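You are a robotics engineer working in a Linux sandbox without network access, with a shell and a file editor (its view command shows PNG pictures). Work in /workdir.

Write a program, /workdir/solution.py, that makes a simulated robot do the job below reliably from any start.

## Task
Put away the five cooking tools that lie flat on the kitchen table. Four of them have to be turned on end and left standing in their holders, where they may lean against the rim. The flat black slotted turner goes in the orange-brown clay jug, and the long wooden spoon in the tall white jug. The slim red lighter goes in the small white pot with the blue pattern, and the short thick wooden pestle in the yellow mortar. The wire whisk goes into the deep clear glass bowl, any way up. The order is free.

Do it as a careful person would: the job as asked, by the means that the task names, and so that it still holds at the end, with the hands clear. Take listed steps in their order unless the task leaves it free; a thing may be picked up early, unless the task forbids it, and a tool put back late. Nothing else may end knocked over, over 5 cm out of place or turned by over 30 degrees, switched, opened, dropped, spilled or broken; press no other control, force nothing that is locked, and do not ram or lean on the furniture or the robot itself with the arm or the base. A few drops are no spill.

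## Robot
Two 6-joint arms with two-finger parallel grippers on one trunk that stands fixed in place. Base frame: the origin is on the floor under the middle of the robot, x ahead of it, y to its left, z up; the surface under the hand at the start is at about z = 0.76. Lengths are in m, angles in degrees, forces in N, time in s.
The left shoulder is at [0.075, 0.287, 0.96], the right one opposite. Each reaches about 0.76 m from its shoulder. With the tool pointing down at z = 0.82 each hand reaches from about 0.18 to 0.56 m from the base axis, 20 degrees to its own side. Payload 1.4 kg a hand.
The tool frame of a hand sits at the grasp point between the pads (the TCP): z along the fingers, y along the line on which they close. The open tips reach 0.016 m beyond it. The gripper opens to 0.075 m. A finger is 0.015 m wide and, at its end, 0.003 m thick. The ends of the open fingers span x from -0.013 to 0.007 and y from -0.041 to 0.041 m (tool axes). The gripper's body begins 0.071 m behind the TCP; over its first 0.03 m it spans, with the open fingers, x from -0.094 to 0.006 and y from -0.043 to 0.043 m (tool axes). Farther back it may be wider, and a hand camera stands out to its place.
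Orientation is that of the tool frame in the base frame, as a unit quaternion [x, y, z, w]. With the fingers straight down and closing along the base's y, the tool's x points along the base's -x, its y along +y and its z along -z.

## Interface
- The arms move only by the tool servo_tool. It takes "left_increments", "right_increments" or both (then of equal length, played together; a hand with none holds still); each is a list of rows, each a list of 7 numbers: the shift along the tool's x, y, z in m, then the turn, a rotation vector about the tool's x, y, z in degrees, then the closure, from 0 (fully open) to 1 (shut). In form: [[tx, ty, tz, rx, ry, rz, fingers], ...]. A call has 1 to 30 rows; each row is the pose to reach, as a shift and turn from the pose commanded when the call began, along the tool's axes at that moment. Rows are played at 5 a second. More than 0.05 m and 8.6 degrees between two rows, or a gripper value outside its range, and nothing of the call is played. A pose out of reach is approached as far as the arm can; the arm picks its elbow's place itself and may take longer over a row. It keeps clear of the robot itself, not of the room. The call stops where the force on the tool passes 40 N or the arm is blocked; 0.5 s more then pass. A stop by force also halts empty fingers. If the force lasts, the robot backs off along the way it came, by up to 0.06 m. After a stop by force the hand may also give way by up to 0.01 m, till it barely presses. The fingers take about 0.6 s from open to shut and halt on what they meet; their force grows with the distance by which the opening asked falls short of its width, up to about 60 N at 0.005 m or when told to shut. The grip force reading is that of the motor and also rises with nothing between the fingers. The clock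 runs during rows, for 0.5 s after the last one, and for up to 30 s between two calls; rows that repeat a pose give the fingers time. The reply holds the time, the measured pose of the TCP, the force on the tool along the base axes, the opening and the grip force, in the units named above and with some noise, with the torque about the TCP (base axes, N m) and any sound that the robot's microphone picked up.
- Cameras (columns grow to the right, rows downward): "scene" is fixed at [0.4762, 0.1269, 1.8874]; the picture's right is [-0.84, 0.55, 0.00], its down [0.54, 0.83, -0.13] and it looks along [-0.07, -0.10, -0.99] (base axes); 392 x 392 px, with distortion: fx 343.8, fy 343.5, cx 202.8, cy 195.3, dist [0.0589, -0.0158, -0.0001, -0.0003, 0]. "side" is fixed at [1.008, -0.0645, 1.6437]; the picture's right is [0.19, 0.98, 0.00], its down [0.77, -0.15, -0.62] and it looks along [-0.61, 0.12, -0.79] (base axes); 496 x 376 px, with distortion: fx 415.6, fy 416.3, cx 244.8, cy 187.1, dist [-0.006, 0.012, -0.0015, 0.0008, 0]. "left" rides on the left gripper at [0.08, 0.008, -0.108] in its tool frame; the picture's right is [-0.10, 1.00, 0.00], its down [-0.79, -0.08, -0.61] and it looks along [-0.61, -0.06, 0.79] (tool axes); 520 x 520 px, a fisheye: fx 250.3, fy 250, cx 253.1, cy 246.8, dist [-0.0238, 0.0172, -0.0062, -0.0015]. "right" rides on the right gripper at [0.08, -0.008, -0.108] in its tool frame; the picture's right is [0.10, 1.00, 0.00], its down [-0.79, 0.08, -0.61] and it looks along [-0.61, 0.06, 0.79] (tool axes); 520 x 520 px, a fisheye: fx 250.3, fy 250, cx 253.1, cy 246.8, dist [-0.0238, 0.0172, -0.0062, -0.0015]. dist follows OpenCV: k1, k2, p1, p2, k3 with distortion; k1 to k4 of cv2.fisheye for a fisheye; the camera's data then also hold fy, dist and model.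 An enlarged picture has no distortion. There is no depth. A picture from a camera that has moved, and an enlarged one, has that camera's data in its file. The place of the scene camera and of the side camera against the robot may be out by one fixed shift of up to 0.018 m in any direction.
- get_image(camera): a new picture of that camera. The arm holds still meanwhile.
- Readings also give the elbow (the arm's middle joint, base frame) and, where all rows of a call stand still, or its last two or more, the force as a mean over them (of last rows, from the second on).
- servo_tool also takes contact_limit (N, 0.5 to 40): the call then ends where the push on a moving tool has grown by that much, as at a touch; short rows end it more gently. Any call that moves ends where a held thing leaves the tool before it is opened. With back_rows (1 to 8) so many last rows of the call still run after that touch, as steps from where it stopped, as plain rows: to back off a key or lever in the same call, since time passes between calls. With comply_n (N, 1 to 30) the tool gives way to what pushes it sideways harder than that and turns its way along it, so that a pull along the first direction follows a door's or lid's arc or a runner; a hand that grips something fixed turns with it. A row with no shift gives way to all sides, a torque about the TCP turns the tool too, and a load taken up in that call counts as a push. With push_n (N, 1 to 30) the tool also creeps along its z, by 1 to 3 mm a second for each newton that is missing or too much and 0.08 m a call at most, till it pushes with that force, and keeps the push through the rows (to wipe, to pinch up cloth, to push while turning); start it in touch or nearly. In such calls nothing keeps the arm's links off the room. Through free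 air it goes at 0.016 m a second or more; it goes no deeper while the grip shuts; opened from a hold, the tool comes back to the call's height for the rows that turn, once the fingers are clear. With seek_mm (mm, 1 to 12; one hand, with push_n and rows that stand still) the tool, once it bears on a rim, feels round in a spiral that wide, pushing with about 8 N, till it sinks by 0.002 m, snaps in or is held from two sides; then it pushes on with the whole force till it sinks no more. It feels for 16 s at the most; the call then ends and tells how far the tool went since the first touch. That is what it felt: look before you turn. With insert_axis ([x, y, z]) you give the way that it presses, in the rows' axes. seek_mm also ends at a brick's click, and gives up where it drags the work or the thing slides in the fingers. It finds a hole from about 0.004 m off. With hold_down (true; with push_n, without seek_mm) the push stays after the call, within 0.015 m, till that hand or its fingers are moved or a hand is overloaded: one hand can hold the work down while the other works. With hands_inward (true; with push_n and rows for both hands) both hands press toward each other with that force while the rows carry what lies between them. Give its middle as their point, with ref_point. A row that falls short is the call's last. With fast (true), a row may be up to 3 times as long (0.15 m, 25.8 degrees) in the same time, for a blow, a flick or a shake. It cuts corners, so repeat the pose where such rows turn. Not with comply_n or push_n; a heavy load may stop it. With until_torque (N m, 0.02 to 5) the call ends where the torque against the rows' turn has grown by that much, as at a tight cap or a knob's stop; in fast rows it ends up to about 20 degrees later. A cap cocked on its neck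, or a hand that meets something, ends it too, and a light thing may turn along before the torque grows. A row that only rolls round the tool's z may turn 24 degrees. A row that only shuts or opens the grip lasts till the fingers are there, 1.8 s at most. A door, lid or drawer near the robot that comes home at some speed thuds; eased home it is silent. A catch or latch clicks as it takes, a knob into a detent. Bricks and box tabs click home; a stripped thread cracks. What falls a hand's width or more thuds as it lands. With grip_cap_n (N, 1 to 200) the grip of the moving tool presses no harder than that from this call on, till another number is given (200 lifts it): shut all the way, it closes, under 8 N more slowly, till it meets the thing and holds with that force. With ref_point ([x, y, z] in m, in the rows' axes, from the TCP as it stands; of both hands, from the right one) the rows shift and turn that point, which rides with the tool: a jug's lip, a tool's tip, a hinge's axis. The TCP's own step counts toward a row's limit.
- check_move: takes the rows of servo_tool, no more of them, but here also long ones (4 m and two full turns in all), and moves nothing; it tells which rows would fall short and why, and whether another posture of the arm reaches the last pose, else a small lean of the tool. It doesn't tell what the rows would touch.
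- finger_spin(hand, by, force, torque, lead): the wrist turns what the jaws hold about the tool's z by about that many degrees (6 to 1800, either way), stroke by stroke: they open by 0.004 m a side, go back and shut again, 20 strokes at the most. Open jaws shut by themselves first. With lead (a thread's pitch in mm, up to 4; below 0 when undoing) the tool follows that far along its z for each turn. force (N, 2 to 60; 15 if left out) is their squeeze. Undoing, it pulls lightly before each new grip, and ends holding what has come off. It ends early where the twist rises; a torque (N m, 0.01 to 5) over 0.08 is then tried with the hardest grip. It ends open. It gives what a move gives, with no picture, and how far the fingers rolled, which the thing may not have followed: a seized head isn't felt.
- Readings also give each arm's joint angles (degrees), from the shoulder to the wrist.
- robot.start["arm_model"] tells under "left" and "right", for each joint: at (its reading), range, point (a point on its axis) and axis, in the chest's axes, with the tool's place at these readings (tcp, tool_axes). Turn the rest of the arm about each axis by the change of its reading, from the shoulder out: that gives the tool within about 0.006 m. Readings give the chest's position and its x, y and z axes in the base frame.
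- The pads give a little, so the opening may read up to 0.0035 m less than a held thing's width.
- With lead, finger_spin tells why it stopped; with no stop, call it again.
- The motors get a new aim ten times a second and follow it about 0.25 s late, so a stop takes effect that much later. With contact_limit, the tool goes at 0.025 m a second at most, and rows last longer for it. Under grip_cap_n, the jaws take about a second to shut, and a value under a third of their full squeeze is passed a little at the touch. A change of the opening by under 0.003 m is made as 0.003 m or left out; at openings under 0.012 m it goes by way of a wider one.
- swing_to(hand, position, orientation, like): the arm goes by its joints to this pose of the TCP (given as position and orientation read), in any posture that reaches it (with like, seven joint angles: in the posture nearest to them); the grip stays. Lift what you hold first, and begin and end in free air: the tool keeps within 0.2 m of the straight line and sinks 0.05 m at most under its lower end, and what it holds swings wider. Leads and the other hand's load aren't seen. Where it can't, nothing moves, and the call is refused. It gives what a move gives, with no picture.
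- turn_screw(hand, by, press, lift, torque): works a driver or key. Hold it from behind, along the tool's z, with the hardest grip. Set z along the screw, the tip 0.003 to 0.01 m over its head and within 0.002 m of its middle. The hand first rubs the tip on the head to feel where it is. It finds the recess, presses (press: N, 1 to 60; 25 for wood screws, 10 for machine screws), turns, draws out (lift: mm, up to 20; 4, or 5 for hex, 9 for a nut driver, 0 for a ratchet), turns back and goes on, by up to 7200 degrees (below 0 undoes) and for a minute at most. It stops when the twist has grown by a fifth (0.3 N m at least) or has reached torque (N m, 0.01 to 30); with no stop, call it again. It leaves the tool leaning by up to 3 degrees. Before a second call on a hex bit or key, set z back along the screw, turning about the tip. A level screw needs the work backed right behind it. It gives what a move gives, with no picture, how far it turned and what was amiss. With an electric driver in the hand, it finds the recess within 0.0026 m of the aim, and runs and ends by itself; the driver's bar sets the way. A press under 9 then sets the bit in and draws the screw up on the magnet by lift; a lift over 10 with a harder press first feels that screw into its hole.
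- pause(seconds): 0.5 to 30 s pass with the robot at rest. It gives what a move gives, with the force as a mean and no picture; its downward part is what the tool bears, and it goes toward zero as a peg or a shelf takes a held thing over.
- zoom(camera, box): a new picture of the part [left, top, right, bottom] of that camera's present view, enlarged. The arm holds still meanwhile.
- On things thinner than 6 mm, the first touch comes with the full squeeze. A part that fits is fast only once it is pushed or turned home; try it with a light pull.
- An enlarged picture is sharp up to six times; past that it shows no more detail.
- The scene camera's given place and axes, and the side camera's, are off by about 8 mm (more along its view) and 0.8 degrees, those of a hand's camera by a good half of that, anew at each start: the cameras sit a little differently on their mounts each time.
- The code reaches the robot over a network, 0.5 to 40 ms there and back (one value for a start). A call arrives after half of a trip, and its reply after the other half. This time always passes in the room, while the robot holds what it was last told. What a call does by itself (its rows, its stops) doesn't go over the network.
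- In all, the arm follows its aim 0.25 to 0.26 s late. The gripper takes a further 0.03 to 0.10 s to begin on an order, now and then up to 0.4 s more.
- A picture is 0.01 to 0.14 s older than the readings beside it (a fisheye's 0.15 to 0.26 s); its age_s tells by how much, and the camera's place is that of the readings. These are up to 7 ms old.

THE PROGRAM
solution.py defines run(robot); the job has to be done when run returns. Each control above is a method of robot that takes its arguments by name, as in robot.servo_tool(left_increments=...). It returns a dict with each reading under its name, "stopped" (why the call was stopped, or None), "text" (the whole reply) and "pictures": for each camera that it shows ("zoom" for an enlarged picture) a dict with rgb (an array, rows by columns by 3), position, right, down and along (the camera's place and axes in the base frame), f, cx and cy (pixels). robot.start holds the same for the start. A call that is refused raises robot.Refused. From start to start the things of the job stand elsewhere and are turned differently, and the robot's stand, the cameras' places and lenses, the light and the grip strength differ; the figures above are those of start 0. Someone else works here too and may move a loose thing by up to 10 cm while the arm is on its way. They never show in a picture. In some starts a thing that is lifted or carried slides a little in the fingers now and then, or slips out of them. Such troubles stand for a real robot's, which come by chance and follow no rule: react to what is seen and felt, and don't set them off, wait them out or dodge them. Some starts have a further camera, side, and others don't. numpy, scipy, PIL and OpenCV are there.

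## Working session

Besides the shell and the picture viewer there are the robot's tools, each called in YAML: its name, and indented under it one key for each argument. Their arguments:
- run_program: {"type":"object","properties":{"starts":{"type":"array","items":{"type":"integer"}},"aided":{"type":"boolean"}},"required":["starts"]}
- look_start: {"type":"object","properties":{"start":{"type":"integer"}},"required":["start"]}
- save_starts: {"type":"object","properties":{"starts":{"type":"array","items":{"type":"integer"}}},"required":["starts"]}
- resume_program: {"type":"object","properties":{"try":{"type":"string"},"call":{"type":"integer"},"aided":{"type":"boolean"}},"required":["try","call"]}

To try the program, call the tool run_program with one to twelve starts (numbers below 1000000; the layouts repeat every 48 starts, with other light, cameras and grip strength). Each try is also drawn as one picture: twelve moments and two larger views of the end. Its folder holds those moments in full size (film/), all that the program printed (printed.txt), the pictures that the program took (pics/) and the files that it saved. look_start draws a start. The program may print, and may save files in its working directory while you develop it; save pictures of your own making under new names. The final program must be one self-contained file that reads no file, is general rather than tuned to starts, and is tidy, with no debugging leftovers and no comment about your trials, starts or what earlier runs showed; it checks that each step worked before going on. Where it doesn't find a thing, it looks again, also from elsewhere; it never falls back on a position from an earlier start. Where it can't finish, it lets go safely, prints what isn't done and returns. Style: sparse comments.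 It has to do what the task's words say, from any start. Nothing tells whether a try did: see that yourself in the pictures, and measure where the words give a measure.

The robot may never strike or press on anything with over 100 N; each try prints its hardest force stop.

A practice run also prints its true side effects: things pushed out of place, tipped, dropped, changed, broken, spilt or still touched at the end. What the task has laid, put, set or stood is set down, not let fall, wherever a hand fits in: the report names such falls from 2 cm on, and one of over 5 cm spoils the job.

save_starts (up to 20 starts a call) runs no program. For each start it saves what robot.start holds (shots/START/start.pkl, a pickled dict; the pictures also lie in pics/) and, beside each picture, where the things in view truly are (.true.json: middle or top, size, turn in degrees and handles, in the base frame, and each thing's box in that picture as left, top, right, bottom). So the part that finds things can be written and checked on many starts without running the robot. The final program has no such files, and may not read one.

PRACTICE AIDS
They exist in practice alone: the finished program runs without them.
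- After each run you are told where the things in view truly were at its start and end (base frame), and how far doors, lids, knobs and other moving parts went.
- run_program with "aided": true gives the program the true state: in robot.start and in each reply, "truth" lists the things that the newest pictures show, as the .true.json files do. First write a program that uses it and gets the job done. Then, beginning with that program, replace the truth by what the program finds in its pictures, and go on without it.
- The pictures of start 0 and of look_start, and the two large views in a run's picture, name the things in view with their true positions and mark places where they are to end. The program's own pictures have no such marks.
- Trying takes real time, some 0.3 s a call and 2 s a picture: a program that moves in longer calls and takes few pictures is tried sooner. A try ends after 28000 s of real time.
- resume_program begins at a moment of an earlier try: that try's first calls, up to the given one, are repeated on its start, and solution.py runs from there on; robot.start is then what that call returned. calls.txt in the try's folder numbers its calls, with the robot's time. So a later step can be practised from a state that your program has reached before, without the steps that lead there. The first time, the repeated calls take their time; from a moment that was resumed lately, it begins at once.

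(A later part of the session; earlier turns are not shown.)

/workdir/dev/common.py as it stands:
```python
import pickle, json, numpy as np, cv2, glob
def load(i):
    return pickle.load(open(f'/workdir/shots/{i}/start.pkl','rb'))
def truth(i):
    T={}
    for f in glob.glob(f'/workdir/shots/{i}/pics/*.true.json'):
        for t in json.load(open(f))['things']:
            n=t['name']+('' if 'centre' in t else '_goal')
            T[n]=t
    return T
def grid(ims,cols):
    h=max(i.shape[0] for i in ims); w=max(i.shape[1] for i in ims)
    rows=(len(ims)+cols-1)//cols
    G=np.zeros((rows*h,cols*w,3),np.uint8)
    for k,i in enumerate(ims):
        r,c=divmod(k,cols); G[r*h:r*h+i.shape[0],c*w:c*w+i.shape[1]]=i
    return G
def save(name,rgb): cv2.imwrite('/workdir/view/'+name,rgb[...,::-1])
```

View /workdir/view/g.png

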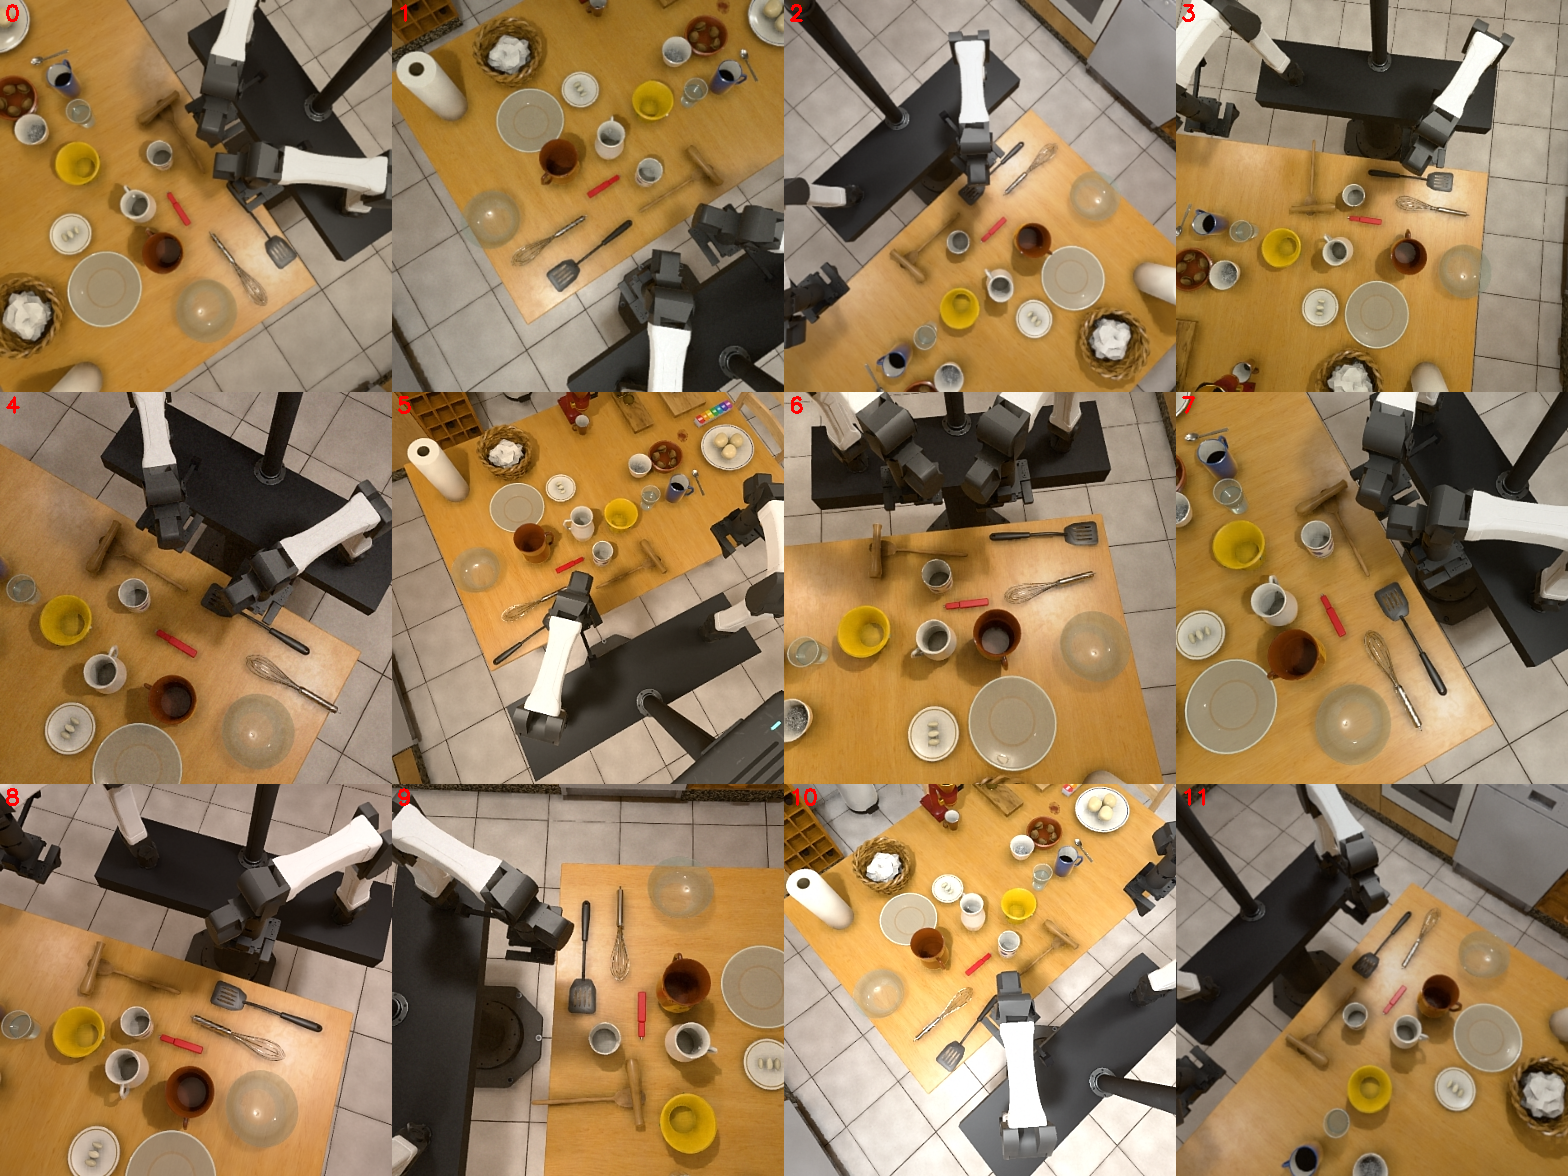

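```bash
cd /workdir/dev; python3 -c "
from common import *
for i in range(48):
    s=load(i);T=truth(i)
    o=f'{i:2d} '
    for n in ['clay jug_goal','milk jug_goal','lighter pot_goal','mortar_goal']:
        t=T.get(n)
        c=t.get('centre',t.get('top')) if t else None
        o+=f'{n[:4]}({c[0]:.2f},{c[1]:5.2f},{c[2]:.3f},{t[\"yaw\"]:4.0f}) ' if t else n+' none '
    o+=' L'+str(np.round(s['left_position'],2))+' R'+str(np.round(s['right_position'],2))+' cam'+str(np.round(s['pictures']['scene']['position'],2))+str(s['pictures']['scene']['rgb'].shape[:2])+str(s['pictures']['scene']['f'])
    print(o)
for i in [0,3,6,41]:
    T=truth(i)
    for n in ['pestle','wooden spoon']: print(i,T[n])
print(set(k for i in range(60) for k in truth(i)))
"
```

```text
 0 clay(0.60, 0.12,0.765, 176) milk(0.59,-0.04,0.765, -90) ligh(0.45,-0.15,0.765,-119) mort(0.68,-0.26,0.774,  76)  L[0.26 0.08 1.02] R[ 0.26 -0.1   1.02] cam[0.48 0.13 1.89](392, 392)343.8
 1 clay(0.72, 0.11,0.765,   6) milk jug_goal none ligh(0.55,-0.12,0.765,-103) mort(0.74,-0.26,0.774,  12)  L[0.25 0.11 1.02] R[ 0.25 -0.1   1.02] cam[0.43 0.18 1.88](392, 392)335.4
 2 clay(0.61, 0.04,0.765, -90) milk(0.65,-0.15,0.765,-180) ligh(0.44,-0.15,0.765,  -1) mort(0.60,-0.30,0.774, 143)  L[0.26 0.07 1.02] R[ 0.24 -0.48  1.02] cam[ 0.49 -0.05  1.88](392, 392)291.8
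 3 clay(0.65, 0.19,0.765,  85) milk(0.67,-0.06,0.765,-134) ligh(0.47,-0.03,0.765,  71) mort(0.68,-0.25,0.774, -12)  L[0.29 0.17 1.02] R[ 0.27 -0.45  1.02] cam[0.59 0.09 1.87](392, 392)293.5
 4 clay(0.63, 0.10,0.765, 174) milk(0.66,-0.09,0.765,-170) ligh(0.45,-0.14,0.765,  19) mort(0.60,-0.25,0.774,  15)  L[0.3  0.15 1.02] R[ 0.25 -0.1   1.02] cam[0.62 0.18 2.19](392, 392)520.6
 5 clay(0.65, 0.12,0.765, 170) milk jug_goal none ligh(0.51,-0.11,0.765, -95) mort(0.62,-0.25,0.774, 103)  L[0.26 0.1  1.02] R[ 0.26 -0.46  1.02] cam[0.19 0.12 1.85](392, 392)274.4
 6 clay(0.61, 0.04,0.765, -90) milk(0.60,-0.12,0.765, -60) ligh(0.42,-0.10,0.765,  -2) mort(0.55,-0.30,0.774,-106)  L[0.26 0.07 1.02] R[ 0.25 -0.11  1.02] cam[0.74 0.   1.79](392, 392)357.2
 7 clay(0.66, 0.14,0.765, -90) milk jug_goal none ligh(0.48,-0.13,0.765,   4) mort(0.68,-0.20,0.774, -58)  L[0.25 0.11 1.02] R[ 0.27 -0.06  1.02] cam[0.52 0.29 1.82](392, 392)393.0
 8 clay(0.66, 0.04,0.765, -90) milk(0.66,-0.13,0.765,  15) ligh(0.54,-0.16,0.765,   3) mort(0.61,-0.29,0.774,  94)  L[0.27 0.06 1.02] R[ 0.24 -0.49  1.02] cam[0.65 0.07 1.81](392, 392)370.3
 9 clay(0.69, 0.08,0.765,  -2) milk(0.70,-0.06,0.765, -18) ligh(0.49,-0.06,0.765, 151) mort(0.70,-0.25,0.774, -83)  L[0.3  0.15 1.02] R[ 0.27 -0.46  1.02] cam[ 0.47 -0.13  1.9 ](392, 392)415.3
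10 clay(0.68, 0.13,0.765,  74) milk jug_goal none ligh(0.52,-0.11,0.765, -89) mort(0.61,-0.24,0.774,-173)  L[0.25 0.11 1.02] R[ 0.27 -0.46  1.02] cam[0.26 0.24 1.85](392, 392)286.7
11 clay(0.66, 0.14,0.765, -90) milk(0.65,-0.01,0.765,  19) ligh(0.48,-0.07,0.765, -97) mort(0.66,-0.22,0.774,  98)  L[0.29 0.18 1.02] R[ 0.28 -0.45  1.02] cam[ 0.66 -0.19  1.84](392, 392)303.2
12 clay(0.71, 0.09,0.765, -90) milk(0.75,-0.11,0.765,  32) ligh(0.59,-0.11,0.765, -75) mort(0.65,-0.26,0.774, -88)  L[0.25 0.1  1.02] R[ 0.25 -0.48  1.02] cam[ 0.81 -0.05  1.8 ](392, 392)371.0
13 clay(0.65, 0.01,0.765,-159) milk jug_goal none ligh(0.50,-0.25,0.765, 133) mort(0.69,-0.30,0.774, 178)  L[0.26 0.1  1.02] R[ 0.3  -0.14  1.02] cam[0.4  0.01 1.84](392, 392)286.9
14 clay(0.66, 0.14,0.765, -90) milk(0.66,-0.01,0.765, 170) ligh(0.50,-0.10,0.765, -91) mort(0.65,-0.18,0.774,-175)  L[0.28 0.18 1.02] R[ 0.28 -0.44  1.02] cam[0.56 0.17 1.89](392, 392)316.1
15 clay(0.61, 0.09,0.765, -90) milk(0.66,-0.10,0.765,  89) ligh(0.46,-0.15,0.765,  79) mort(0.61,-0.26,0.774,  65)  L[0.26 0.09 1.02] R[ 0.29 -0.16  1.02] cam[0.52 0.09 2.19](392, 392)534.3
16 clay(0.66, 0.09,0.765, -90) milk(0.73,-0.10,0.765,-118) ligh(0.55,-0.13,0.765,-128) mort(0.59,-0.28,0.774,  91)  L[0.25 0.11 1.02] R[ 0.25 -0.11  1.02] cam[0.93 0.01 2.12](392, 392)490.8
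17 clay(0.58, 0.06,0.765, -87) milk(0.61,-0.09,0.765, 162) ligh(0.45,-0.20,0.765,  35) mort(0.60,-0.25,0.774,   1)  L[0.25 0.11 1.02] R[ 0.25 -0.48  1.02] cam[0.52 0.05 1.83](392, 392)405.5
18 clay(0.66, 0.09,0.765, -90) milk(0.63,-0.03,0.765,  -3) ligh(0.51,-0.21,0.765, 167) mort(0.70,-0.19,0.774,  16)  L[0.26 0.1  1.02] R[ 0.26 -0.46  1.02] cam[ 0.61 -0.09  1.88](392, 392)287.5
19 clay(0.59, 0.05,0.765, -87) milk(0.62,-0.10,0.765,  22) ligh(0.48,-0.12,0.765, 171) mort(0.55,-0.26,0.774, 178)  L[0.26 0.08 1.02] R[ 0.26 -0.47  1.02] cam[0.63 0.14 1.82](392, 392)393.5
20 clay(0.67, 0.14,0.765,  13) milk(0.65,-0.05,0.765,  71) ligh(0.50,-0.09,0.765,  49) mort(0.76,-0.22,0.774,  78)  L[0.29 0.16 1.02] R[ 0.27 -0.45  1.02] cam[0.55 0.23 1.88](392, 392)346.4
21 clay(0.63, 0.12,0.765,  94) milk(0.61,-0.04,0.765,   5) ligh(0.45,-0.10,0.765,  54) mort(0.65,-0.21,0.774,  76)  L[0.25 0.1  1.02] R[ 0.26 -0.1   1.02] cam[0.48 0.18 1.85](392, 392)384.7
22 clay(0.66, 0.04,0.765, -90) milk(0.64,-0.12,0.765, -18) ligh(0.49,-0.17,0.765, -20) mort(0.70,-0.30,0.774, -99)  L[0.26 0.09 1.02] R[ 0.24 -0.48  1.02] cam[0.68 0.03 1.81](392, 392)392.8
23 clay(0.63, 0.11,0.765,-179) milk(0.67,-0.11,0.765,   3) ligh(0.56,-0.11,0.765, 171) mort(0.72,-0.28,0.774,   0)  L[0.26 0.09 1.02] R[ 0.26 -0.46  1.02] cam[ 0.88 -0.07  2.17](392, 392)457.3
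24 clay(0.59, 0.03,0.765,  -4) milk(0.61,-0.14,0.765, 170) ligh(0.47,-0.17,0.765,  89) mort(0.63,-0.29,0.774, 160)  L[0.25 0.1  1.02] R[ 0.24 -0.49  1.02] cam[ 0.53 -0.03  1.81](392, 392)357.2
25 clay(0.64, 0.08,0.765,  92) milk(0.61,-0.09,0.765,   1) ligh(0.46,-0.22,0.765, -79) mort(0.62,-0.24,0.774, 171)  L[0.3  0.14 1.02] R[ 0.26 -0.47  1.02] cam[0.54 0.35 1.81](392, 392)356.8
26 clay(0.65, 0.09,0.765,-162) milk(0.68,-0.10,0.765,  91) ligh(0.50,-0.14,0.765,  59) mort(0.68,-0.26,0.774, 168)  L[0.25 0.1  1.02] R[ 0.26 -0.08  1.02] cam[ 0.64 -0.03  1.84](392, 392)299.8
27 clay(0.61, 0.14,0.765, -90) milk(0.61,-0.04,0.765,  57) ligh(0.45,-0.06,0.765,  71) mort(0.56,-0.21,0.774, 101)  L[0.28 0.19 1.02] R[ 0.26 -0.06  1.02] cam[0.71 0.08 1.84](392, 392)341.8
28 clay(0.73, 0.10,0.765,   8) milk(0.69,-0.09,0.765,  96) ligh(0.58,-0.09,0.765, -90) mort(0.66,-0.25,0.774, 106)  L[0.25 0.11 1.02] R[ 0.25 -0.1   1.02] cam[ 0.72 -0.18  1.77](392, 392)282.9
29 clay(0.61, 0.09,0.765, -90) milk(0.61,-0.08,0.765,  32) ligh(0.48,-0.09,0.765, -90) mort(0.62,-0.25,0.774, 161)  L[0.25 0.11 1.02] R[ 0.25 -0.1   1.02] cam[0.51 0.05 1.85](392, 392)314.4
30 clay(0.66, 0.20,0.765, 112) milk(0.65,-0.04,0.765, -99) ligh(0.53,-0.09,0.765, -90) mort(0.60,-0.23,0.774, -88)  L[0.29 0.16 1.02] R[ 0.27 -0.46  1.02] cam[ 0.44 -0.06  1.88](392, 392)344.5
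31 clay(0.66, 0.09,0.765, -90) milk(0.66,-0.08,0.765,  42) ligh(0.50,-0.14,0.765, -97) mort(0.66,-0.26,0.774,-157)  L[0.26 0.09 1.02] R[ 0.26 -0.47  1.03] cam[0.64 0.23 1.82](392, 392)378.3
32 clay(0.65, 0.13,0.765,-180) milk(0.72,-0.10,0.765,  -1) ligh(0.49,-0.14,0.765, -24) mort(0.66,-0.25,0.774, -10)  L[0.26 0.09 1.02] R[ 0.25 -0.1   1.02] cam[ 0.5  -0.15  1.84](392, 392)330.7
33 clay(0.64, 0.10,0.765, 177) milk jug_goal none ligh(0.53,-0.09,0.765, -90) mort(0.64,-0.25,0.774, 105)  L[0.26 0.09 1.02] R[ 0.25 -0.12  1.02] cam[0.59 0.25 1.8 ](392, 392)390.4
34 clay(0.65, 0.02,0.765, -98) milk(0.64,-0.15,0.765,  -2) ligh(0.48,-0.17,0.765,-175) mort(0.68,-0.31,0.774, 101)  L[0.27 0.06 1.02] R[ 0.3  -0.15  1.02] cam[0.56 0.11 2.21](392, 392)458.2
35 clay(0.63, 0.13,0.765,   3) milk(0.62, 0.00,0.765, 178) ligh(0.47,-0.10,0.765, -89) mort(0.61,-0.21,0.774, -14)  L[0.29 0.16 1.02] R[ 0.26 -0.07  1.02] cam[0.65 0.35 2.14](392, 392)534.3
36 clay(0.61, 0.09,0.765, -90) milk(0.64,-0.07,0.765,  99) ligh(0.45,-0.14,0.765,  -5) mort(0.64,-0.24,0.774,-176)  L[0.25 0.11 1.02] R[ 0.26 -0.47  1.02] cam[ 0.66 -0.17  1.78](392, 392)308.5
37 clay(0.64, 0.05,0.765,-176) milk(0.69,-0.14,0.765,  85) ligh(0.50,-0.18,0.765,  92) mort(0.61,-0.32,0.774,  -4)  L[0.28 0.05 1.02] R[ 0.25 -0.11  1.02] cam[0.8  0.09 1.77](392, 392)360.9
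38 clay(0.67, 0.11,0.765,  87) milk(0.68,-0.05,0.765,-173) ligh(0.51,-0.07,0.765,  84) mort(0.64,-0.19,0.774, -90)  L[0.25 0.11 1.02] R[ 0.27 -0.45  1.02] cam[0.61 0.1  2.18](392, 392)529.9
39 clay(0.66, 0.10,0.765,  93) milk(0.64,-0.06,0.765,  -1) ligh(0.49,-0.17,0.765, -76) mort(0.74,-0.27,0.774,   8)  L[0.25 0.1  1.02] R[ 0.26 -0.47  1.02] cam[ 0.69 -0.04  1.89](392, 392)288.1
40 clay(0.68, 0.01,0.765, -92) milk(0.78,-0.18,0.765,-174) ligh(0.53,-0.19,0.765,   0) mort(0.67,-0.32,0.774, -85)  L[0.27 0.06 1.02] R[ 0.24 -0.48  1.02] cam[0.62 0.19 1.89](392, 392)330.3
41 clay(0.59, 0.12,0.765,-167) milk(0.61,-0.07,0.765,-152) ligh(0.45,-0.09,0.765,  75) mort(0.66,-0.25,0.774, 102)  L[0.3  0.14 1.02] R[ 0.26 -0.46  1.02] cam[0.63 0.06 1.84](392, 392)359.0
42 clay(0.63, 0.06,0.765, -88) milk jug_goal none ligh(0.50,-0.15,0.765,  87) mort(0.72,-0.26,0.774, -83)  L[0.25 0.11 1.02] R[ 0.26 -0.47  1.03] cam[0.37 0.04 1.91](392, 392)247.4
43 clay(0.66, 0.09,0.765, -90) milk(0.69,-0.06,0.765,-106) ligh(0.49,-0.18,0.765,-164) mort(0.66,-0.26,0.774,   0)  L[0.25 0.11 1.02] R[ 0.26 -0.47  1.02] cam[0.77 0.14 1.82](392, 392)374.6
44 clay(0.59, 0.14,0.765,-176) milk(0.66,-0.03,0.765,-168) ligh(0.48,-0.04,0.765, -90) mort(0.55,-0.18,0.774,  92)  L[0.28 0.18 1.02] R[ 0.26 -0.07  1.02] cam[0.81 0.05 2.1 ](392, 392)534.3
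45 clay(0.68, 0.06,0.765, 101) milk(0.65,-0.15,0.765,   6) ligh(0.49,-0.25,0.765, 160) mort(0.73,-0.32,0.774,  88)  L[0.27 0.06 1.02] R[ 0.24 -0.49  1.02] cam[ 0.89 -0.18  2.12](392, 392)461.6
46 clay(0.67, 0.06,0.765,   1) milk(0.68,-0.09,0.765, 178) ligh(0.49,-0.17,0.765,  61) mort(0.72,-0.27,0.774,  -6)  L[0.25 0.11 1.02] R[ 0.25 -0.1   1.02] cam[ 0.45 -0.19  1.86](392, 392)423.5
47 clay(0.67, 0.11,0.765, -11) milk(0.66,-0.09,0.765,  92) ligh(0.53,-0.14,0.765, -38) mort(0.69,-0.27,0.774, -84)  L[0.3  0.15 1.02] R[ 0.25 -0.1   1.02] cam[ 0.78 -0.15  1.82](392, 392)277.4
0 {'name': 'pestle', 'centre': [0.366, -0.302, 0.783], 'size': [0.038, 0.038, 0.17], 'yaw': -84.0, 'tilt': 87, 'foot_top_z': [0.753, 0.812], 'box': [37, 198, 89, 274]}
0 {'name': 'wooden spoon', 'centre': [0.353, -0.18, 0.77], 'size': [0.299, 0.048, 0.016], 'yaw': -91.0, 'tilt': 10, 'foot_top_z': [0.754, 0.786], 'handles': [[0.354, -0.121, 0.77]], 'box': [56, 209, 181, 239]}
3 {'name': 'pestle', 'centre': [0.526, -0.179, 0.783], 'size': [0.038, 0.038, 0.17], 'yaw': 12.0, 'tilt': 87, 'foot_top_z': [0.753, 0.812], 'box': [84, 265, 131, 295]}
3 {'name': 'wooden spoon', 'centre': [0.407, -0.207, 0.77], 'size': [0.299, 0.048, 0.016], 'yaw': 6.0, 'tilt': 10, 'foot_top_z': [0.754, 0.786], 'handles': [[0.347, -0.213, 0.77]], 'box': [49, 157, 121, 286]}
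6 {'name': 'pestle', 'centre': [0.307, -0.28, 0.783], 'size': [0.038, 0.038, 0.17], 'yaw': -95.0, 'tilt': 87, 'foot_top_z': [0.753, 0.812], 'box': [23, 147, 80, 242]}
6 {'name': 'wooden spoon', 'centre': [0.316, -0.158, 0.77], 'size': [0.299, 0.048, 0.016], 'yaw': -102.0, 'tilt': 10, 'foot_top_z': [0.754, 0.786], 'handles': [[0.328, -0.1, 0.77]], 'box': [46, 161, 188, 209]}
41 {'name': 'pestle', 'centre': [0.552, -0.323, 0.776], 'size': [0.038, 0.038, 0.17], 'yaw': 151.0, 'tilt': 92, 'foot_top_z': [0.747, 0.804], 'box': [54, 250, 110, 286]}
41 {'name': 'wooden spoon', 'centre': [0.357, -0.225, 0.768], 'size': [0.299, 0.048, 0.016], 'yaw': -7.0, 'tilt': 13, 'foot_top_z': [0.754, 0.781], 'handles': [[0.298, -0.218, 0.766]], 'box': [40, 104, 116, 251]}
{'wooden spoon', 'mortar_goal', 'milk jug_goal', 'clay jug_goal', 'lighter pot_goal', 'blue and white pot', 'clay jug', 'water glass', 'mug', 'turner', 'whisk', 'pestle', 'lighter', 'milk jug', 'glass bowl', 'mortar'}
```

```bash
cd /workdir/dev; python3 -c "
from common import *
ims=[]
for i in [0,3,6,41,13,18]:
    im=load(i)['pictures']['side']['rgb'].copy(); cv2.putText(im,str(i),(5,20),0,0.7,(255,0,0),2); ims.append(im)
save('g.png',grid(ims,3))
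"
```

```text
(no output)
```

View /workdir/view/g.png

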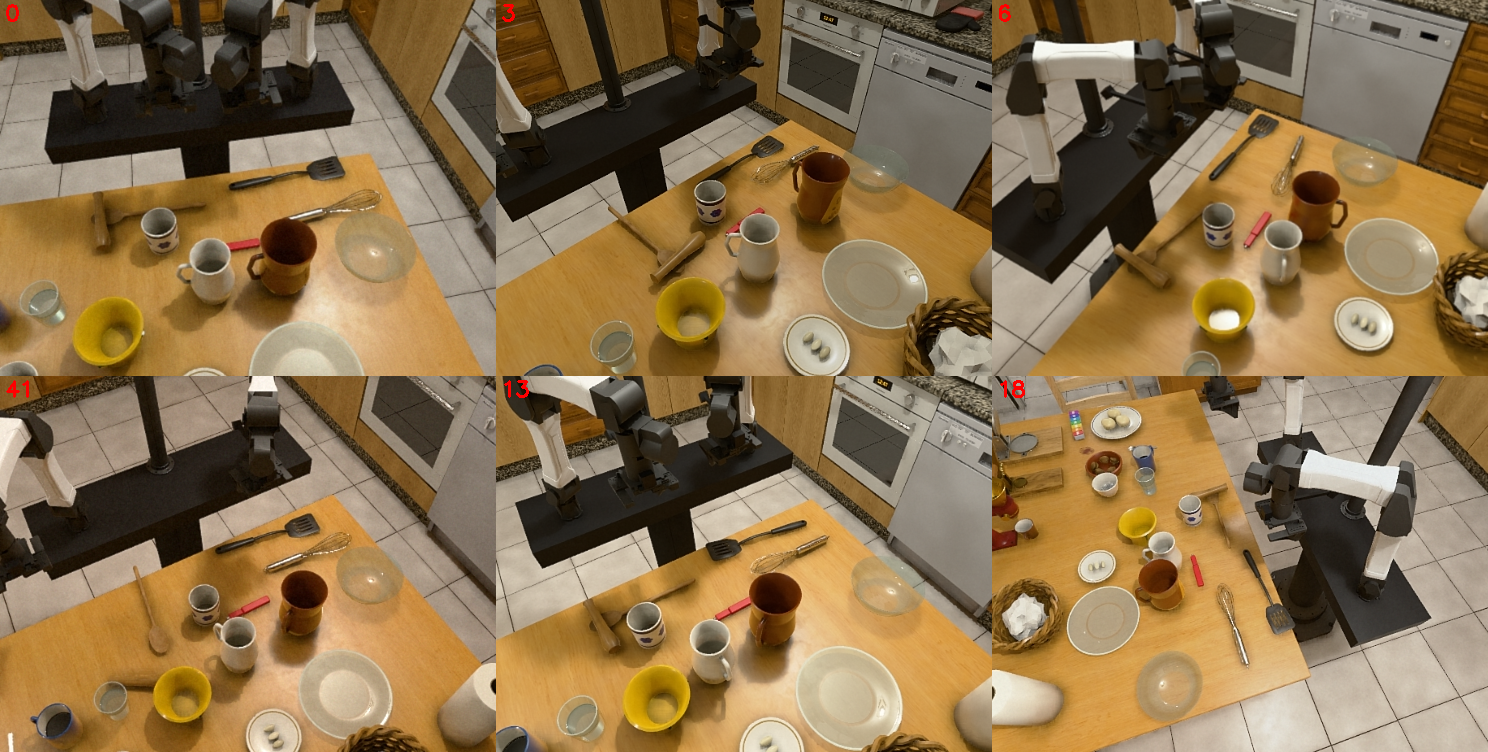

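```bash
cd /workdir/dev; which gcc g++ cc clang; python3 -V; python3 -c "import torch" ; python3 -c "import sklearn"; python3 -c "import numba"; python3 -c "import matplotlib"; cat >> common.py <<'E'
from scipy.spatial.transform import Rotation as Rot
from scipy.optimize import least_squares
def camR(c): return np.array([c['right'],c['down'],c['along']],float).T
def proj(c,P,R=None,p=None):
    R=camR(c) if R is None else R; p=np.array(c['position']) if p is None else p
    q=(np.asarray(P,float)-p)@R
    m=c.get('model'); d=c.get('dist')
    if m=='fisheye':
        r=np.hypot(q[...,0],q[...,1])+1e-12; th=np.arctan2(r,q[...,2]); t2=th*th
        s=th*(1+t2*(d[0]+t2*(d[1]+t2*(d[2]+t2*d[3]))))/r
        x,y=q[...,0]*s,q[...,1]*s
    else:
        x,y=q[...,0]/q[...,2],q[...,1]/q[...,2]
        if m=='radial':
            r2=x*x+y*y; k=1+r2*(d[0]+r2*(d[1]+r2*d[4]))
            x,y=x*k+2*d[2]*x*y+d[3]*(r2+2*x*x), y*k+d[2]*(r2+2*y*y)+2*d[3]*x*y
    return np.stack([c['cx']+c['f']*x,c['cy']+c.get('fy',c['f'])*y],-1)
def corners(t):
    s=np.array(t['size'])/2
    C=np.array([[a,b,c] for a in(-1,1) for b in(-1,1) for c in(-1,1)])*s
    return Rot.from_euler('z',t['yaw'],degrees=True).apply(C)+t['centre']
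def boxpose(c,things,verbose=False):
    th=[t for t in things if 'box' in t and t.get('tilt')==0]
    H,W=c['rgb'].shape[:2]
    def res(x):
        R=Rot.from_rotvec(x[:3]).as_matrix()@camR(c); p=np.array(c['position'])+x[3:]
        o=[]
        for t in th:
            uv=proj(c,corners(t),R,p); b=np.r_[uv.min(0),uv.max(0)]
            ok=(np.array(t['box'])>0)&(np.array(t['box'])<[W-1,H-1,W-1,H-1])
            o+=list((b-t['box'])[ok])
        return np.r_[o,x[3:]/0.02]
    r=least_squares(res,np.zeros(6),loss='soft_l1')
    return r.x,r.fun[:-3],len(th)
E
python3 -c "
from common import *
np.set_printoptions(precision=1,suppress=True,linewidth=200)
for i in range(10):
    s=load(i)
    for cam in ['scene','side','left','right']:
        th=json.load(open(f'/workdir/shots/{i}/pics/000_{cam}.true.json'))['things']
        x,f,n=boxpose(s['pictures'][cam],th)
        print(i,cam,n,np.degrees(x[:3]),x[3:]*1000,round(f.std(),2))
"
```

```text
Python 3.13.15
0 scene 6 [ 2.6 -0.7  2.8] [ -1.  -33.3 111.7] 7.01
0 side 6 [ 1.2 -2.1  1.7] [ 4.2  1.4 82.7] 7.17
0 left 6 [ 4.9 -1.3  2. ] [-16.  -22.3 -15.8] 16.41
0 right 6 [-4.1 -3.7 -5.3] [-49.9  54.5  20.8] 16.14
1 scene 4 [-0.6 -0.6  2.1] [-11.6 -17.4  92.5] 6.61
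1 side 4 [-0.1 -3.3  2.6] [ 0.5  1.1 96.3] 10.54
1 left 3 [-7.4 -8.3 -0.8] [-58.8  37.6  -4.8] 15.12
1 right 4 [-1.5  1.1  0.7] [-19.6 -12.7  14.8] 10.49
2 scene 7 [ 3.6  1.3 -1. ] [  5.1 -60.9  68.9] 6.05
2 side 7 [-0.8  1.2  0.2] [52.  11.7 39.7] 9.09
2 left 6 [ 4.5 -2.2  3.2] [-28.4 -12.5  -5.4] 6.15
2 right 7 [-2. -3. -3.] [-43.9  27.8   2.8] 6.22
3 scene 7 [-0.6  0.5 -0.7] [ 9.3 -0.1 37.8] 3.85
3 side 7 [-1.  -3.8  1.5] [-14.8  13.8  97.7] 11.83
3 left 6 [0.8 3.5 1.6] [-10.7  -8.6  33.7] 6.12
3 right 7 [ 2.3 -1.  -1.6] [-29.2   7.1 -21.4] 6.62
4 scene 6 [ 0.9 -2.2 -1.2] [-34.7 -16.6  99.4] 8.16
4 side 6 [ 0.7 -2.8  0.9] [ -8.1 -23.1 115.9] 10.57
4 left 6 [-1.2 -8.2 -0.8] [-52.1 -11.  -20.6] 9.46
4 right 6 [-1.9  3.1 -3.2] [-15.7  19.7  37.1] 16.63
5 scene 7 [3.9 1.5 1.8] [   3.8 -119.7   73.1] 6.62
5 side 7 [ 2.7 -0.2 -1.8] [ -6.2 -50.8  25.5] 10.55
5 left 6 [ 0.9 -3.  -2.3] [-17.5  -1.7 -17.5] 14.23
5 right 7 [-2.4  0.7  0.4] [-30.9  33.9  -2.7] 5.43
6 scene 7 [ 0.7 -3.4  1.4] [-45.9 -11.8  48.6] 6.12
6 side 7 [-3.7 -0.1 -0.5] [ 44.7 -23.5 190.9] 7.19
6 left 6 [ 5.2 -7.1  2.7] [-51.   -1.6 -19.4] 15.96
6 right 7 [ 0.6 -3.4  2. ] [-52.3  -0.5 -12.5] 15.2
7 scene 5 [ 8.2 -0.7  1.3] [ -15.1 -137.9   97.5] 5.5
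7 side 5 [ 0.5 -2.1  1.2] [ 18.1 -40.7 103.8] 9.14
7 left 5 [ 3.8 -8.5  0.8] [-68.1  -1.8 -30.8] 16.57
7 right 5 [-2.4  4.   2.5] [ 2.3 -7.5 42.2] 9.73
8 scene 5 [-0.4 -2.6 -2.6] [-38.8   4.8  97.6] 5.45
8 side 5 [-2.  -0.2  1.1] [ 54.2  -7.5 151.2] 10.33
8 left 4 [-5.1 -8.3 -3. ] [-87.1  40.2   6.3] 16.68
8 right 5 [-3.9  6.7  2.4] [  9.1 -57.   82.7] 3.71
9 scene 5 [-2.2 -1.  -0.8] [-28.9  19.5  65.6] 5.61
9 side 5 [0.  6.2 0.5] [186.5 -53.   14.6] 7.38
9 left 5 [-2.6 -5.8 -3.5] [-40.8  -3.6  -8.9] 11.78
9 right 5 [3.  1.7 0.6] [-11.3 -54.8   3.5] 4.32which: no gcc in (/usr/local/sbin:/usr/local/bin:/usr/sbin:/usr/bin:/sbin:/bin)
which: no g++ in (/usr/local/sbin:/usr/local/bin:/usr/sbin:/usr/bin:/sbin:/bin)
which: no cc in (/usr/local/sbin:/usr/local/bin:/usr/sbin:/usr/bin:/sbin:/bin)
which: no clang in (/usr/local/sbin:/usr/local/bin:/usr/sbin:/usr/bin:/sbin:/bin)
Traceback (most recent call last):
  File "<string>", line 1, in <module>
    import torch
ModuleNotFoundError: No module named 'torch'
Traceback (most recent call last):
  File "<string>", line 1, in <module>
    import sklearn
ModuleNotFoundError: No module named 'sklearn'
Traceback (most recent call last):
  File "<string>", line 1, in <module>
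    import numba
ModuleNotFoundError: No module named 'numba'
Traceback (most recent call last):
  File "<string>", line 1, in <module>
    import matplotlib
ModuleNotFoundError: No module named 'matplotlib'
```

```bash
cd /workdir/dev; cat > kin.py <<'E'
import numpy as np
import cv2
from scipy.spatial.transform import Rotation as Rot

UP = np.array([0.0, 0.0, 1.0])


def unit(v):
    v = np.asarray(v, float)
    return v / (np.linalg.norm(v, axis=-1, keepdims=True) + 1e-12)


def dot(a, b):
    return (a * b).sum(-1)


class Chain:
    """Closed-form kinematics of one arm. Joints in degrees: yaw, shoulder, elbow, pitch, bend, roll."""

    def __init__(self, model, chest):
        point = np.array(model["point"]) + chest
        axes = np.array(model["tool_axes"]).T
        self.side = -np.sign(model["axis"][0][2])
        self.limits = np.delete(np.array(model["range"]), 2, 0)
        self.base = np.r_[point[0, :2], point[1, 2]]
        self.offset = np.linalg.norm(point[1] - self.base)
        self.upper = np.linalg.norm(point[3] - point[1])
        self.fore = np.linalg.norm(point[4] - point[3])
        fore = point[4] - point[3]
        self.crook = np.radians(model["at"][1] + model["at"][3]) - np.arccos(fore[2] / self.fore)
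        bend_axis = np.array(model["axis"][5])
        wrist = point[5] + bend_axis * dot(point[4] - point[5], bend_axis)
        self.link = np.linalg.norm(wrist - point[4])
        self.tool = (np.array(model["tcp"]) + chest - wrist) @ axes * [1, 0, 1]

    def forward(self, q):
        """Returns the TCP, the tool's axes and the points shoulder, elbow, pitch joint, wrist."""
        q = np.radians(np.asarray(q, float))
        az = -self.side * q[..., 0]
        out = np.stack([np.cos(az), np.sin(az), 0 * az], -1)
        across = np.cross(UP, out)

        def way(angle):
            return np.sin(angle)[..., None] * out + np.cos(angle)[..., None] * UP

        shoulder = self.base + self.offset * out
        elbow = shoulder + self.upper * way(q[..., 1])
        knuckle = elbow + self.fore * way(q[..., 1] + q[..., 2] - self.crook)
        pitch = q[..., 1] + q[..., 2] + q[..., 3]
        wrist = knuckle + self.link * way(pitch)
        bend = (self.side * (q[..., 4] - np.pi / 2))[..., None]
        roll = (-self.side * q[..., 5])[..., None]
        z = np.cos(bend) * way(pitch) + np.sin(bend) * across
        x0 = way(pitch + np.pi / 2)
        x = np.cos(roll) * x0 + np.sin(roll) * np.cross(z, x0)
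        R = np.stack([x, np.cross(z, x), z], -1)
        return wrist + R @ self.tool, R, np.stack([shoulder, elbow, knuckle, wrist], -2)

    def inverse(self, p, R):
        """Returns the joints and the least margin to a joint limit in degrees (below 0: out of reach)."""
        wrist = p - R @ self.tool - self.base
        out = unit(wrist * [1, 1, 0])
        across = np.cross(UP, out)
        x, z = R[..., 0], R[..., 2]
        pitch = np.arctan2(dot(z, out), z[..., 2]) % (2 * np.pi)
        bend = np.arcsin(np.clip(dot(z, across), -1, 1))
        x0 = np.cos(pitch)[..., None] * out - np.sin(pitch)[..., None] * UP
        roll = np.arctan2(dot(x, np.cross(z, x0)), dot(x, x0))
        r = dot(wrist, out) - self.offset - self.link * np.sin(pitch)
        h = wrist[..., 2] - self.link * np.cos(pitch)
        c = (r * r + h * h - self.upper ** 2 - self.fore ** 2) / (2 * self.upper * self.fore)
        fold = np.arccos(np.clip(c, -1, 1))
        shoulder = np.arctan2(r, h) - np.arctan2(self.fore * np.sin(fold), self.upper + self.fore * np.cos(fold))
        elbow = fold + self.crook
        yaw = -self.side * np.arctan2(out[..., 1], out[..., 0])
        q = np.degrees(np.stack([yaw, shoulder, elbow, pitch - shoulder - elbow,
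                                 np.pi / 2 + self.side * bend, -self.side * roll], -1))
        margin = np.minimum(q - self.limits[:, 0], self.limits[:, 1] - q).min(-1)
        stretch = np.where(c < 1, np.degrees(fold) - 10, -10 - 100 * (c - 1))
        return q, np.minimum(margin, stretch)
E
python3 -c "
from common import *
from kin import *
np.set_printoptions(precision=4,suppress=True,linewidth=200)
s0=load(0)
for h in ['left','right']:
    ch=Chain(s0['arm_model'][h],np.array(s0['chest position'])); print(vars(ch))
    for i in range(0,60,9):
        s=load(i); q=np.delete(s[h+'_joint angles'],2)
        p,R,pts=ch.forward(q); Rm=Rot.from_quat(s[h+'_orientation']).as_matrix()
        print(q,p-s[h+'_position'],np.degrees(Rot.from_matrix(R@Rm.T).as_rotvec()),ch.inverse(p,R)[0]-q, s['chest position'])
    # POE check
    m=s0['arm_model'][h]; rng=np.random.default_rng(0)
    for k in range(3):
        q7=np.array(m['at'])+rng.uniform(-40,40,7); q7[2]=0
        T=np.eye(4)
        for j in range(7):
            if j==2: continue
            A=np.eye(4); A[:3,:3]=Rot.from_rotvec(np.radians(q7[j]-m['at'][j])*np.array(m['axis'][j])).as_matrix(); A[:3,3]=m['point'][j]-A[:3,:3]@m['point'][j]; T=T@A
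        p,R,_=ch.forward(np.delete(q7,2))
        print(T[:3,:3]@m['tcp']+T[:3,3]+s0['chest position']-p, np.abs(T[:3,:3]@np.array(m['tool_axes']).T-R).max(), ch.inverse(p,R)[0]-np.delete(q7,2))
"
```

```text
{'side': np.float64(1.0), 'limits': array([[-148.,  173.],
       [ -88.,  118.],
       [   2.,  175.],
       [ -88.,   88.],
       [   2.,  178.],
       [-118.,  118.]]), 'base': array([0.0601, 0.3   , 0.9601]), 'offset': np.float64(0.01998099096641605), 'upper': np.float64(0.2639741843438483), 'fore': np.float64(0.2522161969422265), 'crook': np.float64(0.2404400832416349), 'link': np.float64(0.07403447856199319), 'tool': array([ 0.0439, -0.    ,  0.1663])}
[41.4 12.  81.4 86.3 89.5 41.2] [-0.0003 -0.0001  0.0001] [-0.0005  0.1048  0.0273] [ 0. -0.  0. -0.  0.  0.] [0.0001, -0.0, 0.9601]
[28.1 11.7 82.  86.7 90.2 28.3] [-0.      0.0003  0.0004] [0.0216 0.0286 0.0848] [-0. -0.  0. -0. -0. -0.] [-0.0, 0.0, 0.96]
[40.1  9.3 84.7 85.7 90.2 40.1] [ 0.0003 -0.     -0.0002] [-0.0406 -0.0145  0.115 ] [-0. -0.  0. -0. -0. -0.] [-0.0, 0.0001, 0.9599]
[23.6  3.3 91.5 85.1 90.2 23.3] [ 0.0003 -0.0001  0.0001] [-0.0852  0.0582 -0.0707] [ 0. -0.  0. -0. -0.  0.] [0.0, 0.0, 0.96]
[38.9  6.7 87.9 85.7 89.7 38.7] [-0.      0.0002  0.0002] [ 0.0692 -0.0366  0.1443] [ 0. -0.  0. -0.  0. -0.] [0.0, 0.0002, 0.96]
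[43.5 16.6 75.6 87.4 90.3 43.2] [-0.0003  0.0002 -0.    ] [-0.0562 -0.0383 -0.07  ] [-0. -0.  0. -0. -0. -0.] [0.0002, 0.0001, 0.96]
[38.7  6.  88.4 85.  89.4 38.6] [ 0.     -0.0003  0.    ] [-0.0412  0.0209  0.0113] [ 0. -0.  0. -0.  0.  0.] [0.0001, 0.0001, 0.9598]
[-0.     -0.0001  0.    ] 0.0001013688473664176 [ 0. -0. -0.  0. -0.  0.]
[-0.  0.  0.] 5.4900339756525085e-05 [ 0. -0.  0. -0. -0. -0.]
[-0.  0. -0.] 6.930846833105853e-05 [-0. -0.  0.  0.  0. -0.]
{'side': np.float64(-1.0), 'limits': array([[-148.,  173.],
       [ -88.,  118.],
       [   2.,  175.],
       [ -88.,   88.],
       [   2.,  178.],
       [-118.,  118.]]), 'base': array([ 0.0601, -0.3   ,  0.9601]), 'offset': np.float64(0.020000999975001262), 'upper': np.float64(0.2640089960588464), 'fore': np.float64(0.2522291418531966), 'crook': np.float64(0.24015066595311985), 'link': np.float64(0.07403169939274089), 'tool': array([0.0439, 0.    , 0.1663])}
[40.4  9.9 84.1 86.  90.3 40.2] [-0.0001  0.0001  0.0001] [ 0.0004  0.0351 -0.0293] [ 0. -0.  0. -0. -0.  0.] [0.0001, -0.0, 0.9601]
[-31.6   6.2  88.8  84.7  90.8 -31.4] [0.0001 0.0001 0.0001] [-0.0364  0.0487  0.1414] [ 0. -0.  0. -0. -0.  0.] [-0.0, 0.0, 0.96]
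[-33.1   5.1  90.1  84.3  90.6 -33.1] [-0.0001 -0.0001 -0.0001] [ 0.0265  0.0234 -0.0028] [-0. -0.  0. -0. -0. -0.] [-0.0, 0.0001, 0.9599]
[43.5 16.6 75.7 87.5 89.7 43.3] [ 0.      0.     -0.0003] [-0.1029 -0.0539 -0.0288] [-0. -0.  0. -0.  0. -0.] [0.0, 0.0, 0.96]
[-34.5   5.8  88.4  85.4  90.7 -34.6] [ 0.0007  0.0004 -0.    ] [-0.0012 -0.0464  0.0979] [ 0. -0.  0. -0. -0.  0.] [0.0, 0.0002, 0.96]
[-39.6   4.7  90.2  84.7  90.2 -39.6] [0.0002 0.0001 0.0001] [ 0.0493  0.0485 -0.0008] [ 0. -0.  0. -0. -0.  0.] [0.0002, 0.0001, 0.96]
[39.6  8.2 86.1 85.6 89.6 39.4] [0.0002 0.     0.0001] [ 0.0285 -0.0518 -0.029 ] [ 0. -0.  0. -0.  0. -0.] [0.0001, 0.0001, 0.9598]
[-0. -0. -0.] 5.8251756059640725e-05 [ 0. -0. -0.  0. -0.  0.]
[-0. -0. -0.] 5.007289883895982e-05 [-0. -0.  0. -0. -0. -0.]
[-0. -0. -0.] 4.3410247256070456e-05 [ 0. -0.  0.  0.  0.  0.]
```

```bash
cd /workdir/dev; cat > explib.py <<'E'

import pickle
np.set_printoptions(precision=4, suppress=True, linewidth=200)
LOG = []


def project(c, P):
    R = np.array([c['right'], c['down'], c['along']], float).T
    q = (np.asarray(P, float) - c['position']) @ R
    m = c.get('model'); d = c.get('dist')
    if m == 'fisheye':
        r = np.hypot(q[..., 0], q[..., 1]) + 1e-12; th = np.arctan2(r, q[..., 2]); t2 = th * th
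        s = th * (1 + t2 * (d[0] + t2 * (d[1] + t2 * (d[2] + t2 * d[3])))) / r
        x, y = q[..., 0] * s, q[..., 1] * s
    else:
        x, y = q[..., 0] / q[..., 2], q[..., 1] / q[..., 2]
        if m == 'radial':
            r2 = x * x + y * y; k = 1 + r2 * (d[0] + r2 * (d[1] + r2 * d[4]))
            x, y = x * k, y * k
    return np.stack([c['cx'] + c['f'] * x, c['cy'] + c.get('fy', c['f']) * y], -1)


class Rec:
    def __init__(s, robot):
        s.r = robot; s.start = robot.start; s.last = robot.start; s.n = 0; s.tag = ''
    def __getattr__(s, name):
        def f(**k):
            out = getattr(s.r, name)(**k)
            LOG.append((name, s.tag, k, out))
            if 'left_position' in out: s.last = out
            return out
        return f
    def dump(s):
        pickle.dump((s.start, LOG), open('log.pkl', 'wb'))


class Arm:
    def __init__(s, rb, hand):
        s.rb = rb; s.h = hand
        s.ch = Chain(rb.start['arm_model'][hand], np.array(rb.start['chest position']))
        s.p, s.R = s.meas(); s.g = 0.0
    def meas(s):
        return np.array(s.rb.last[s.h + '_position']), Rot.from_quat(s.rb.last[s.h + '_orientation']).as_matrix()
    def q(s):
        return np.delete(s.rb.last[s.h + '_joint angles'], 2)
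    def play(s, poses, g=None, **k):
        if g is not None: s.g = g
        for i in range(0, len(poses), 30):
            rows = [[*((p - s.p) @ s.R), *np.degrees(Rot.from_matrix(s.R.T @ R).as_rotvec()), s.g] for p, R in poses[i:i + 30]]
            out = s.rb.servo_tool(**{s.h + '_increments': [[float(v) for v in r] for r in rows]}, **k)
            s.p, s.R = poses[i:i + 30][-1]
            if out['stopped']: print('STOP', out['stopped']); break
        return out
    def line(s, p, R=None, step=0.03, turn=6, **k):
        p = np.array(p, float); R = s.R if R is None else R
        rv = Rot.from_matrix(s.R.T @ R).as_rotvec()
        n = int(max(1, np.ceil(np.linalg.norm(p - s.p) / step), np.ceil(np.degrees(np.linalg.norm(rv)) / turn)))
        return s.play([(s.p + (p - s.p) * t, s.R @ Rot.from_rotvec(rv * t).as_matrix()) for t in np.arange(1, n + 1) / n], **k)
    def joint(s, p, R, **k):
        q0 = s.ch.inverse(s.p, s.R)[0]; q1, m = s.ch.inverse(np.array(p, float), R)
        if m < 0: print('unreachable', q1, m)
        for n in range(1, 200):
            P, RR, _ = s.ch.forward(q0 + (q1 - q0) * (np.arange(n + 1) / n)[:, None])
            if np.linalg.norm(np.diff(P, axis=0), axis=1).max() < 0.035 and np.degrees(Rot.from_matrix(RR[:-1].transpose(0, 2, 1) @ RR[1:]).magnitude().max()) < 7: break
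        return s.play(list(zip(P[1:], RR[1:])), **k)
    def report(s, tag=''):
        p, R = s.meas()
        print(tag, s.h, 'cmd', s.p, 'err mm', (p - s.p) * 1000, 'rot', np.degrees(Rot.from_matrix(R @ s.R.T).as_rotvec()), 'dq', s.q() - s.ch.inverse(s.p, s.R)[0], 'F', s.rb.last[s.h + '_ft_force'], 'open', s.rb.last[s.h + '_opening'], 't', s.rb.last['time_s'])


def frame(z, x):
    z = unit(z); x = unit(np.array(x, float) - z * dot(z, np.array(x, float)))
    return np.stack([x, np.cross(z, x), z], -1)


def zoom_at(rb, cam, P, size, view=None):
    c = view or rb.start['pictures'][cam]
    u, v = project(c, P)
    h = size / 2 * c['f'] / np.linalg.norm(np.array(P) - c['position'])
    H, W = c['rgb'].shape[:2]
    h = min(h, H / 2 - 1)
    u = np.clip(u, h, W - h); v = np.clip(v, h, H - h)
    return rb.zoom(camera=cam, box=[float(u - h), float(v - h), float(u + h), float(v + h)])
E
cat > e1.py <<'E'

def run(robot):
    rb = Rec(robot)
    L, Rr = Arm(rb, 'left'), Arm(rb, 'right')
    out = L.joint([0.25, 0.5, 1.05], frame([0.3, 0.2, -1], [-1, -0.6, 0])); L.report()
    print(out['text']); print({k: (v if k != 'pictures' else list(v)) for k, v in out.items() if k not in ('text', 'truth')})
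    Rr.joint([0.25, -0.5, 1.05], frame([0.3, -0.2, -1], [-1, 0.6, 0])); Rr.report()
    seen = set()
    for t in rb.start['truth']:
        c = t.get('centre', t.get('top'))
        if 'centre' not in t and t['name'] != 'mortar': continue
        for cam in ['scene', 'side']:
            rb.tag = t['name']
            out = zoom_at(rb, cam, c, max(0.2, max(t['size']) + 0.06))
    print(out['text']); print({k: (v if k != 'pictures' else {a: {x: y if x != 'rgb' else y.shape for x, y in b.items()} for a, b in v.items()}) for k, v in out.items() if k not in ('text',)})
    rb.tag = 'gripper'
    L.joint([0.5, 0.1, 1.1], frame([0.3, -0.5, 0], [0, 0, -1])); L.report()
    Rr.joint([0.3, -0.2, 1.05], frame([0.5, 0.5, -0.5], [0, 0, -1])); Rr.report()
    for cam in ['scene', 'side']:
        zoom_at(rb, cam, L.p - L.R[:, 2] * 0.1, 0.4)
    rb.get_image(camera='right'); rb.get_image(camera='left')
    rb.zoom(camera='left', box=[130, 130, 390, 390])
    L.joint([0.5, 0.1, 1.1], frame([0.3, -0.5, 0], [-1, 0, 0])); L.report()
    for cam in ['scene', 'side']:
        zoom_at(rb, cam, L.p - L.R[:, 2] * 0.1, 0.4)
    L.line(L.p, g=1.0); L.report()
    for cam in ['scene', 'side']:
        zoom_at(rb, cam, L.p - L.R[:, 2] * 0.1, 0.4)
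    rb.get_image(camera='left')
    for i in range(3):
        L.line(L.p); L.report()
    rb.dump()
E
cat kin.py explib.py e1.py > ../solution.py
```

```text
(no output)
```

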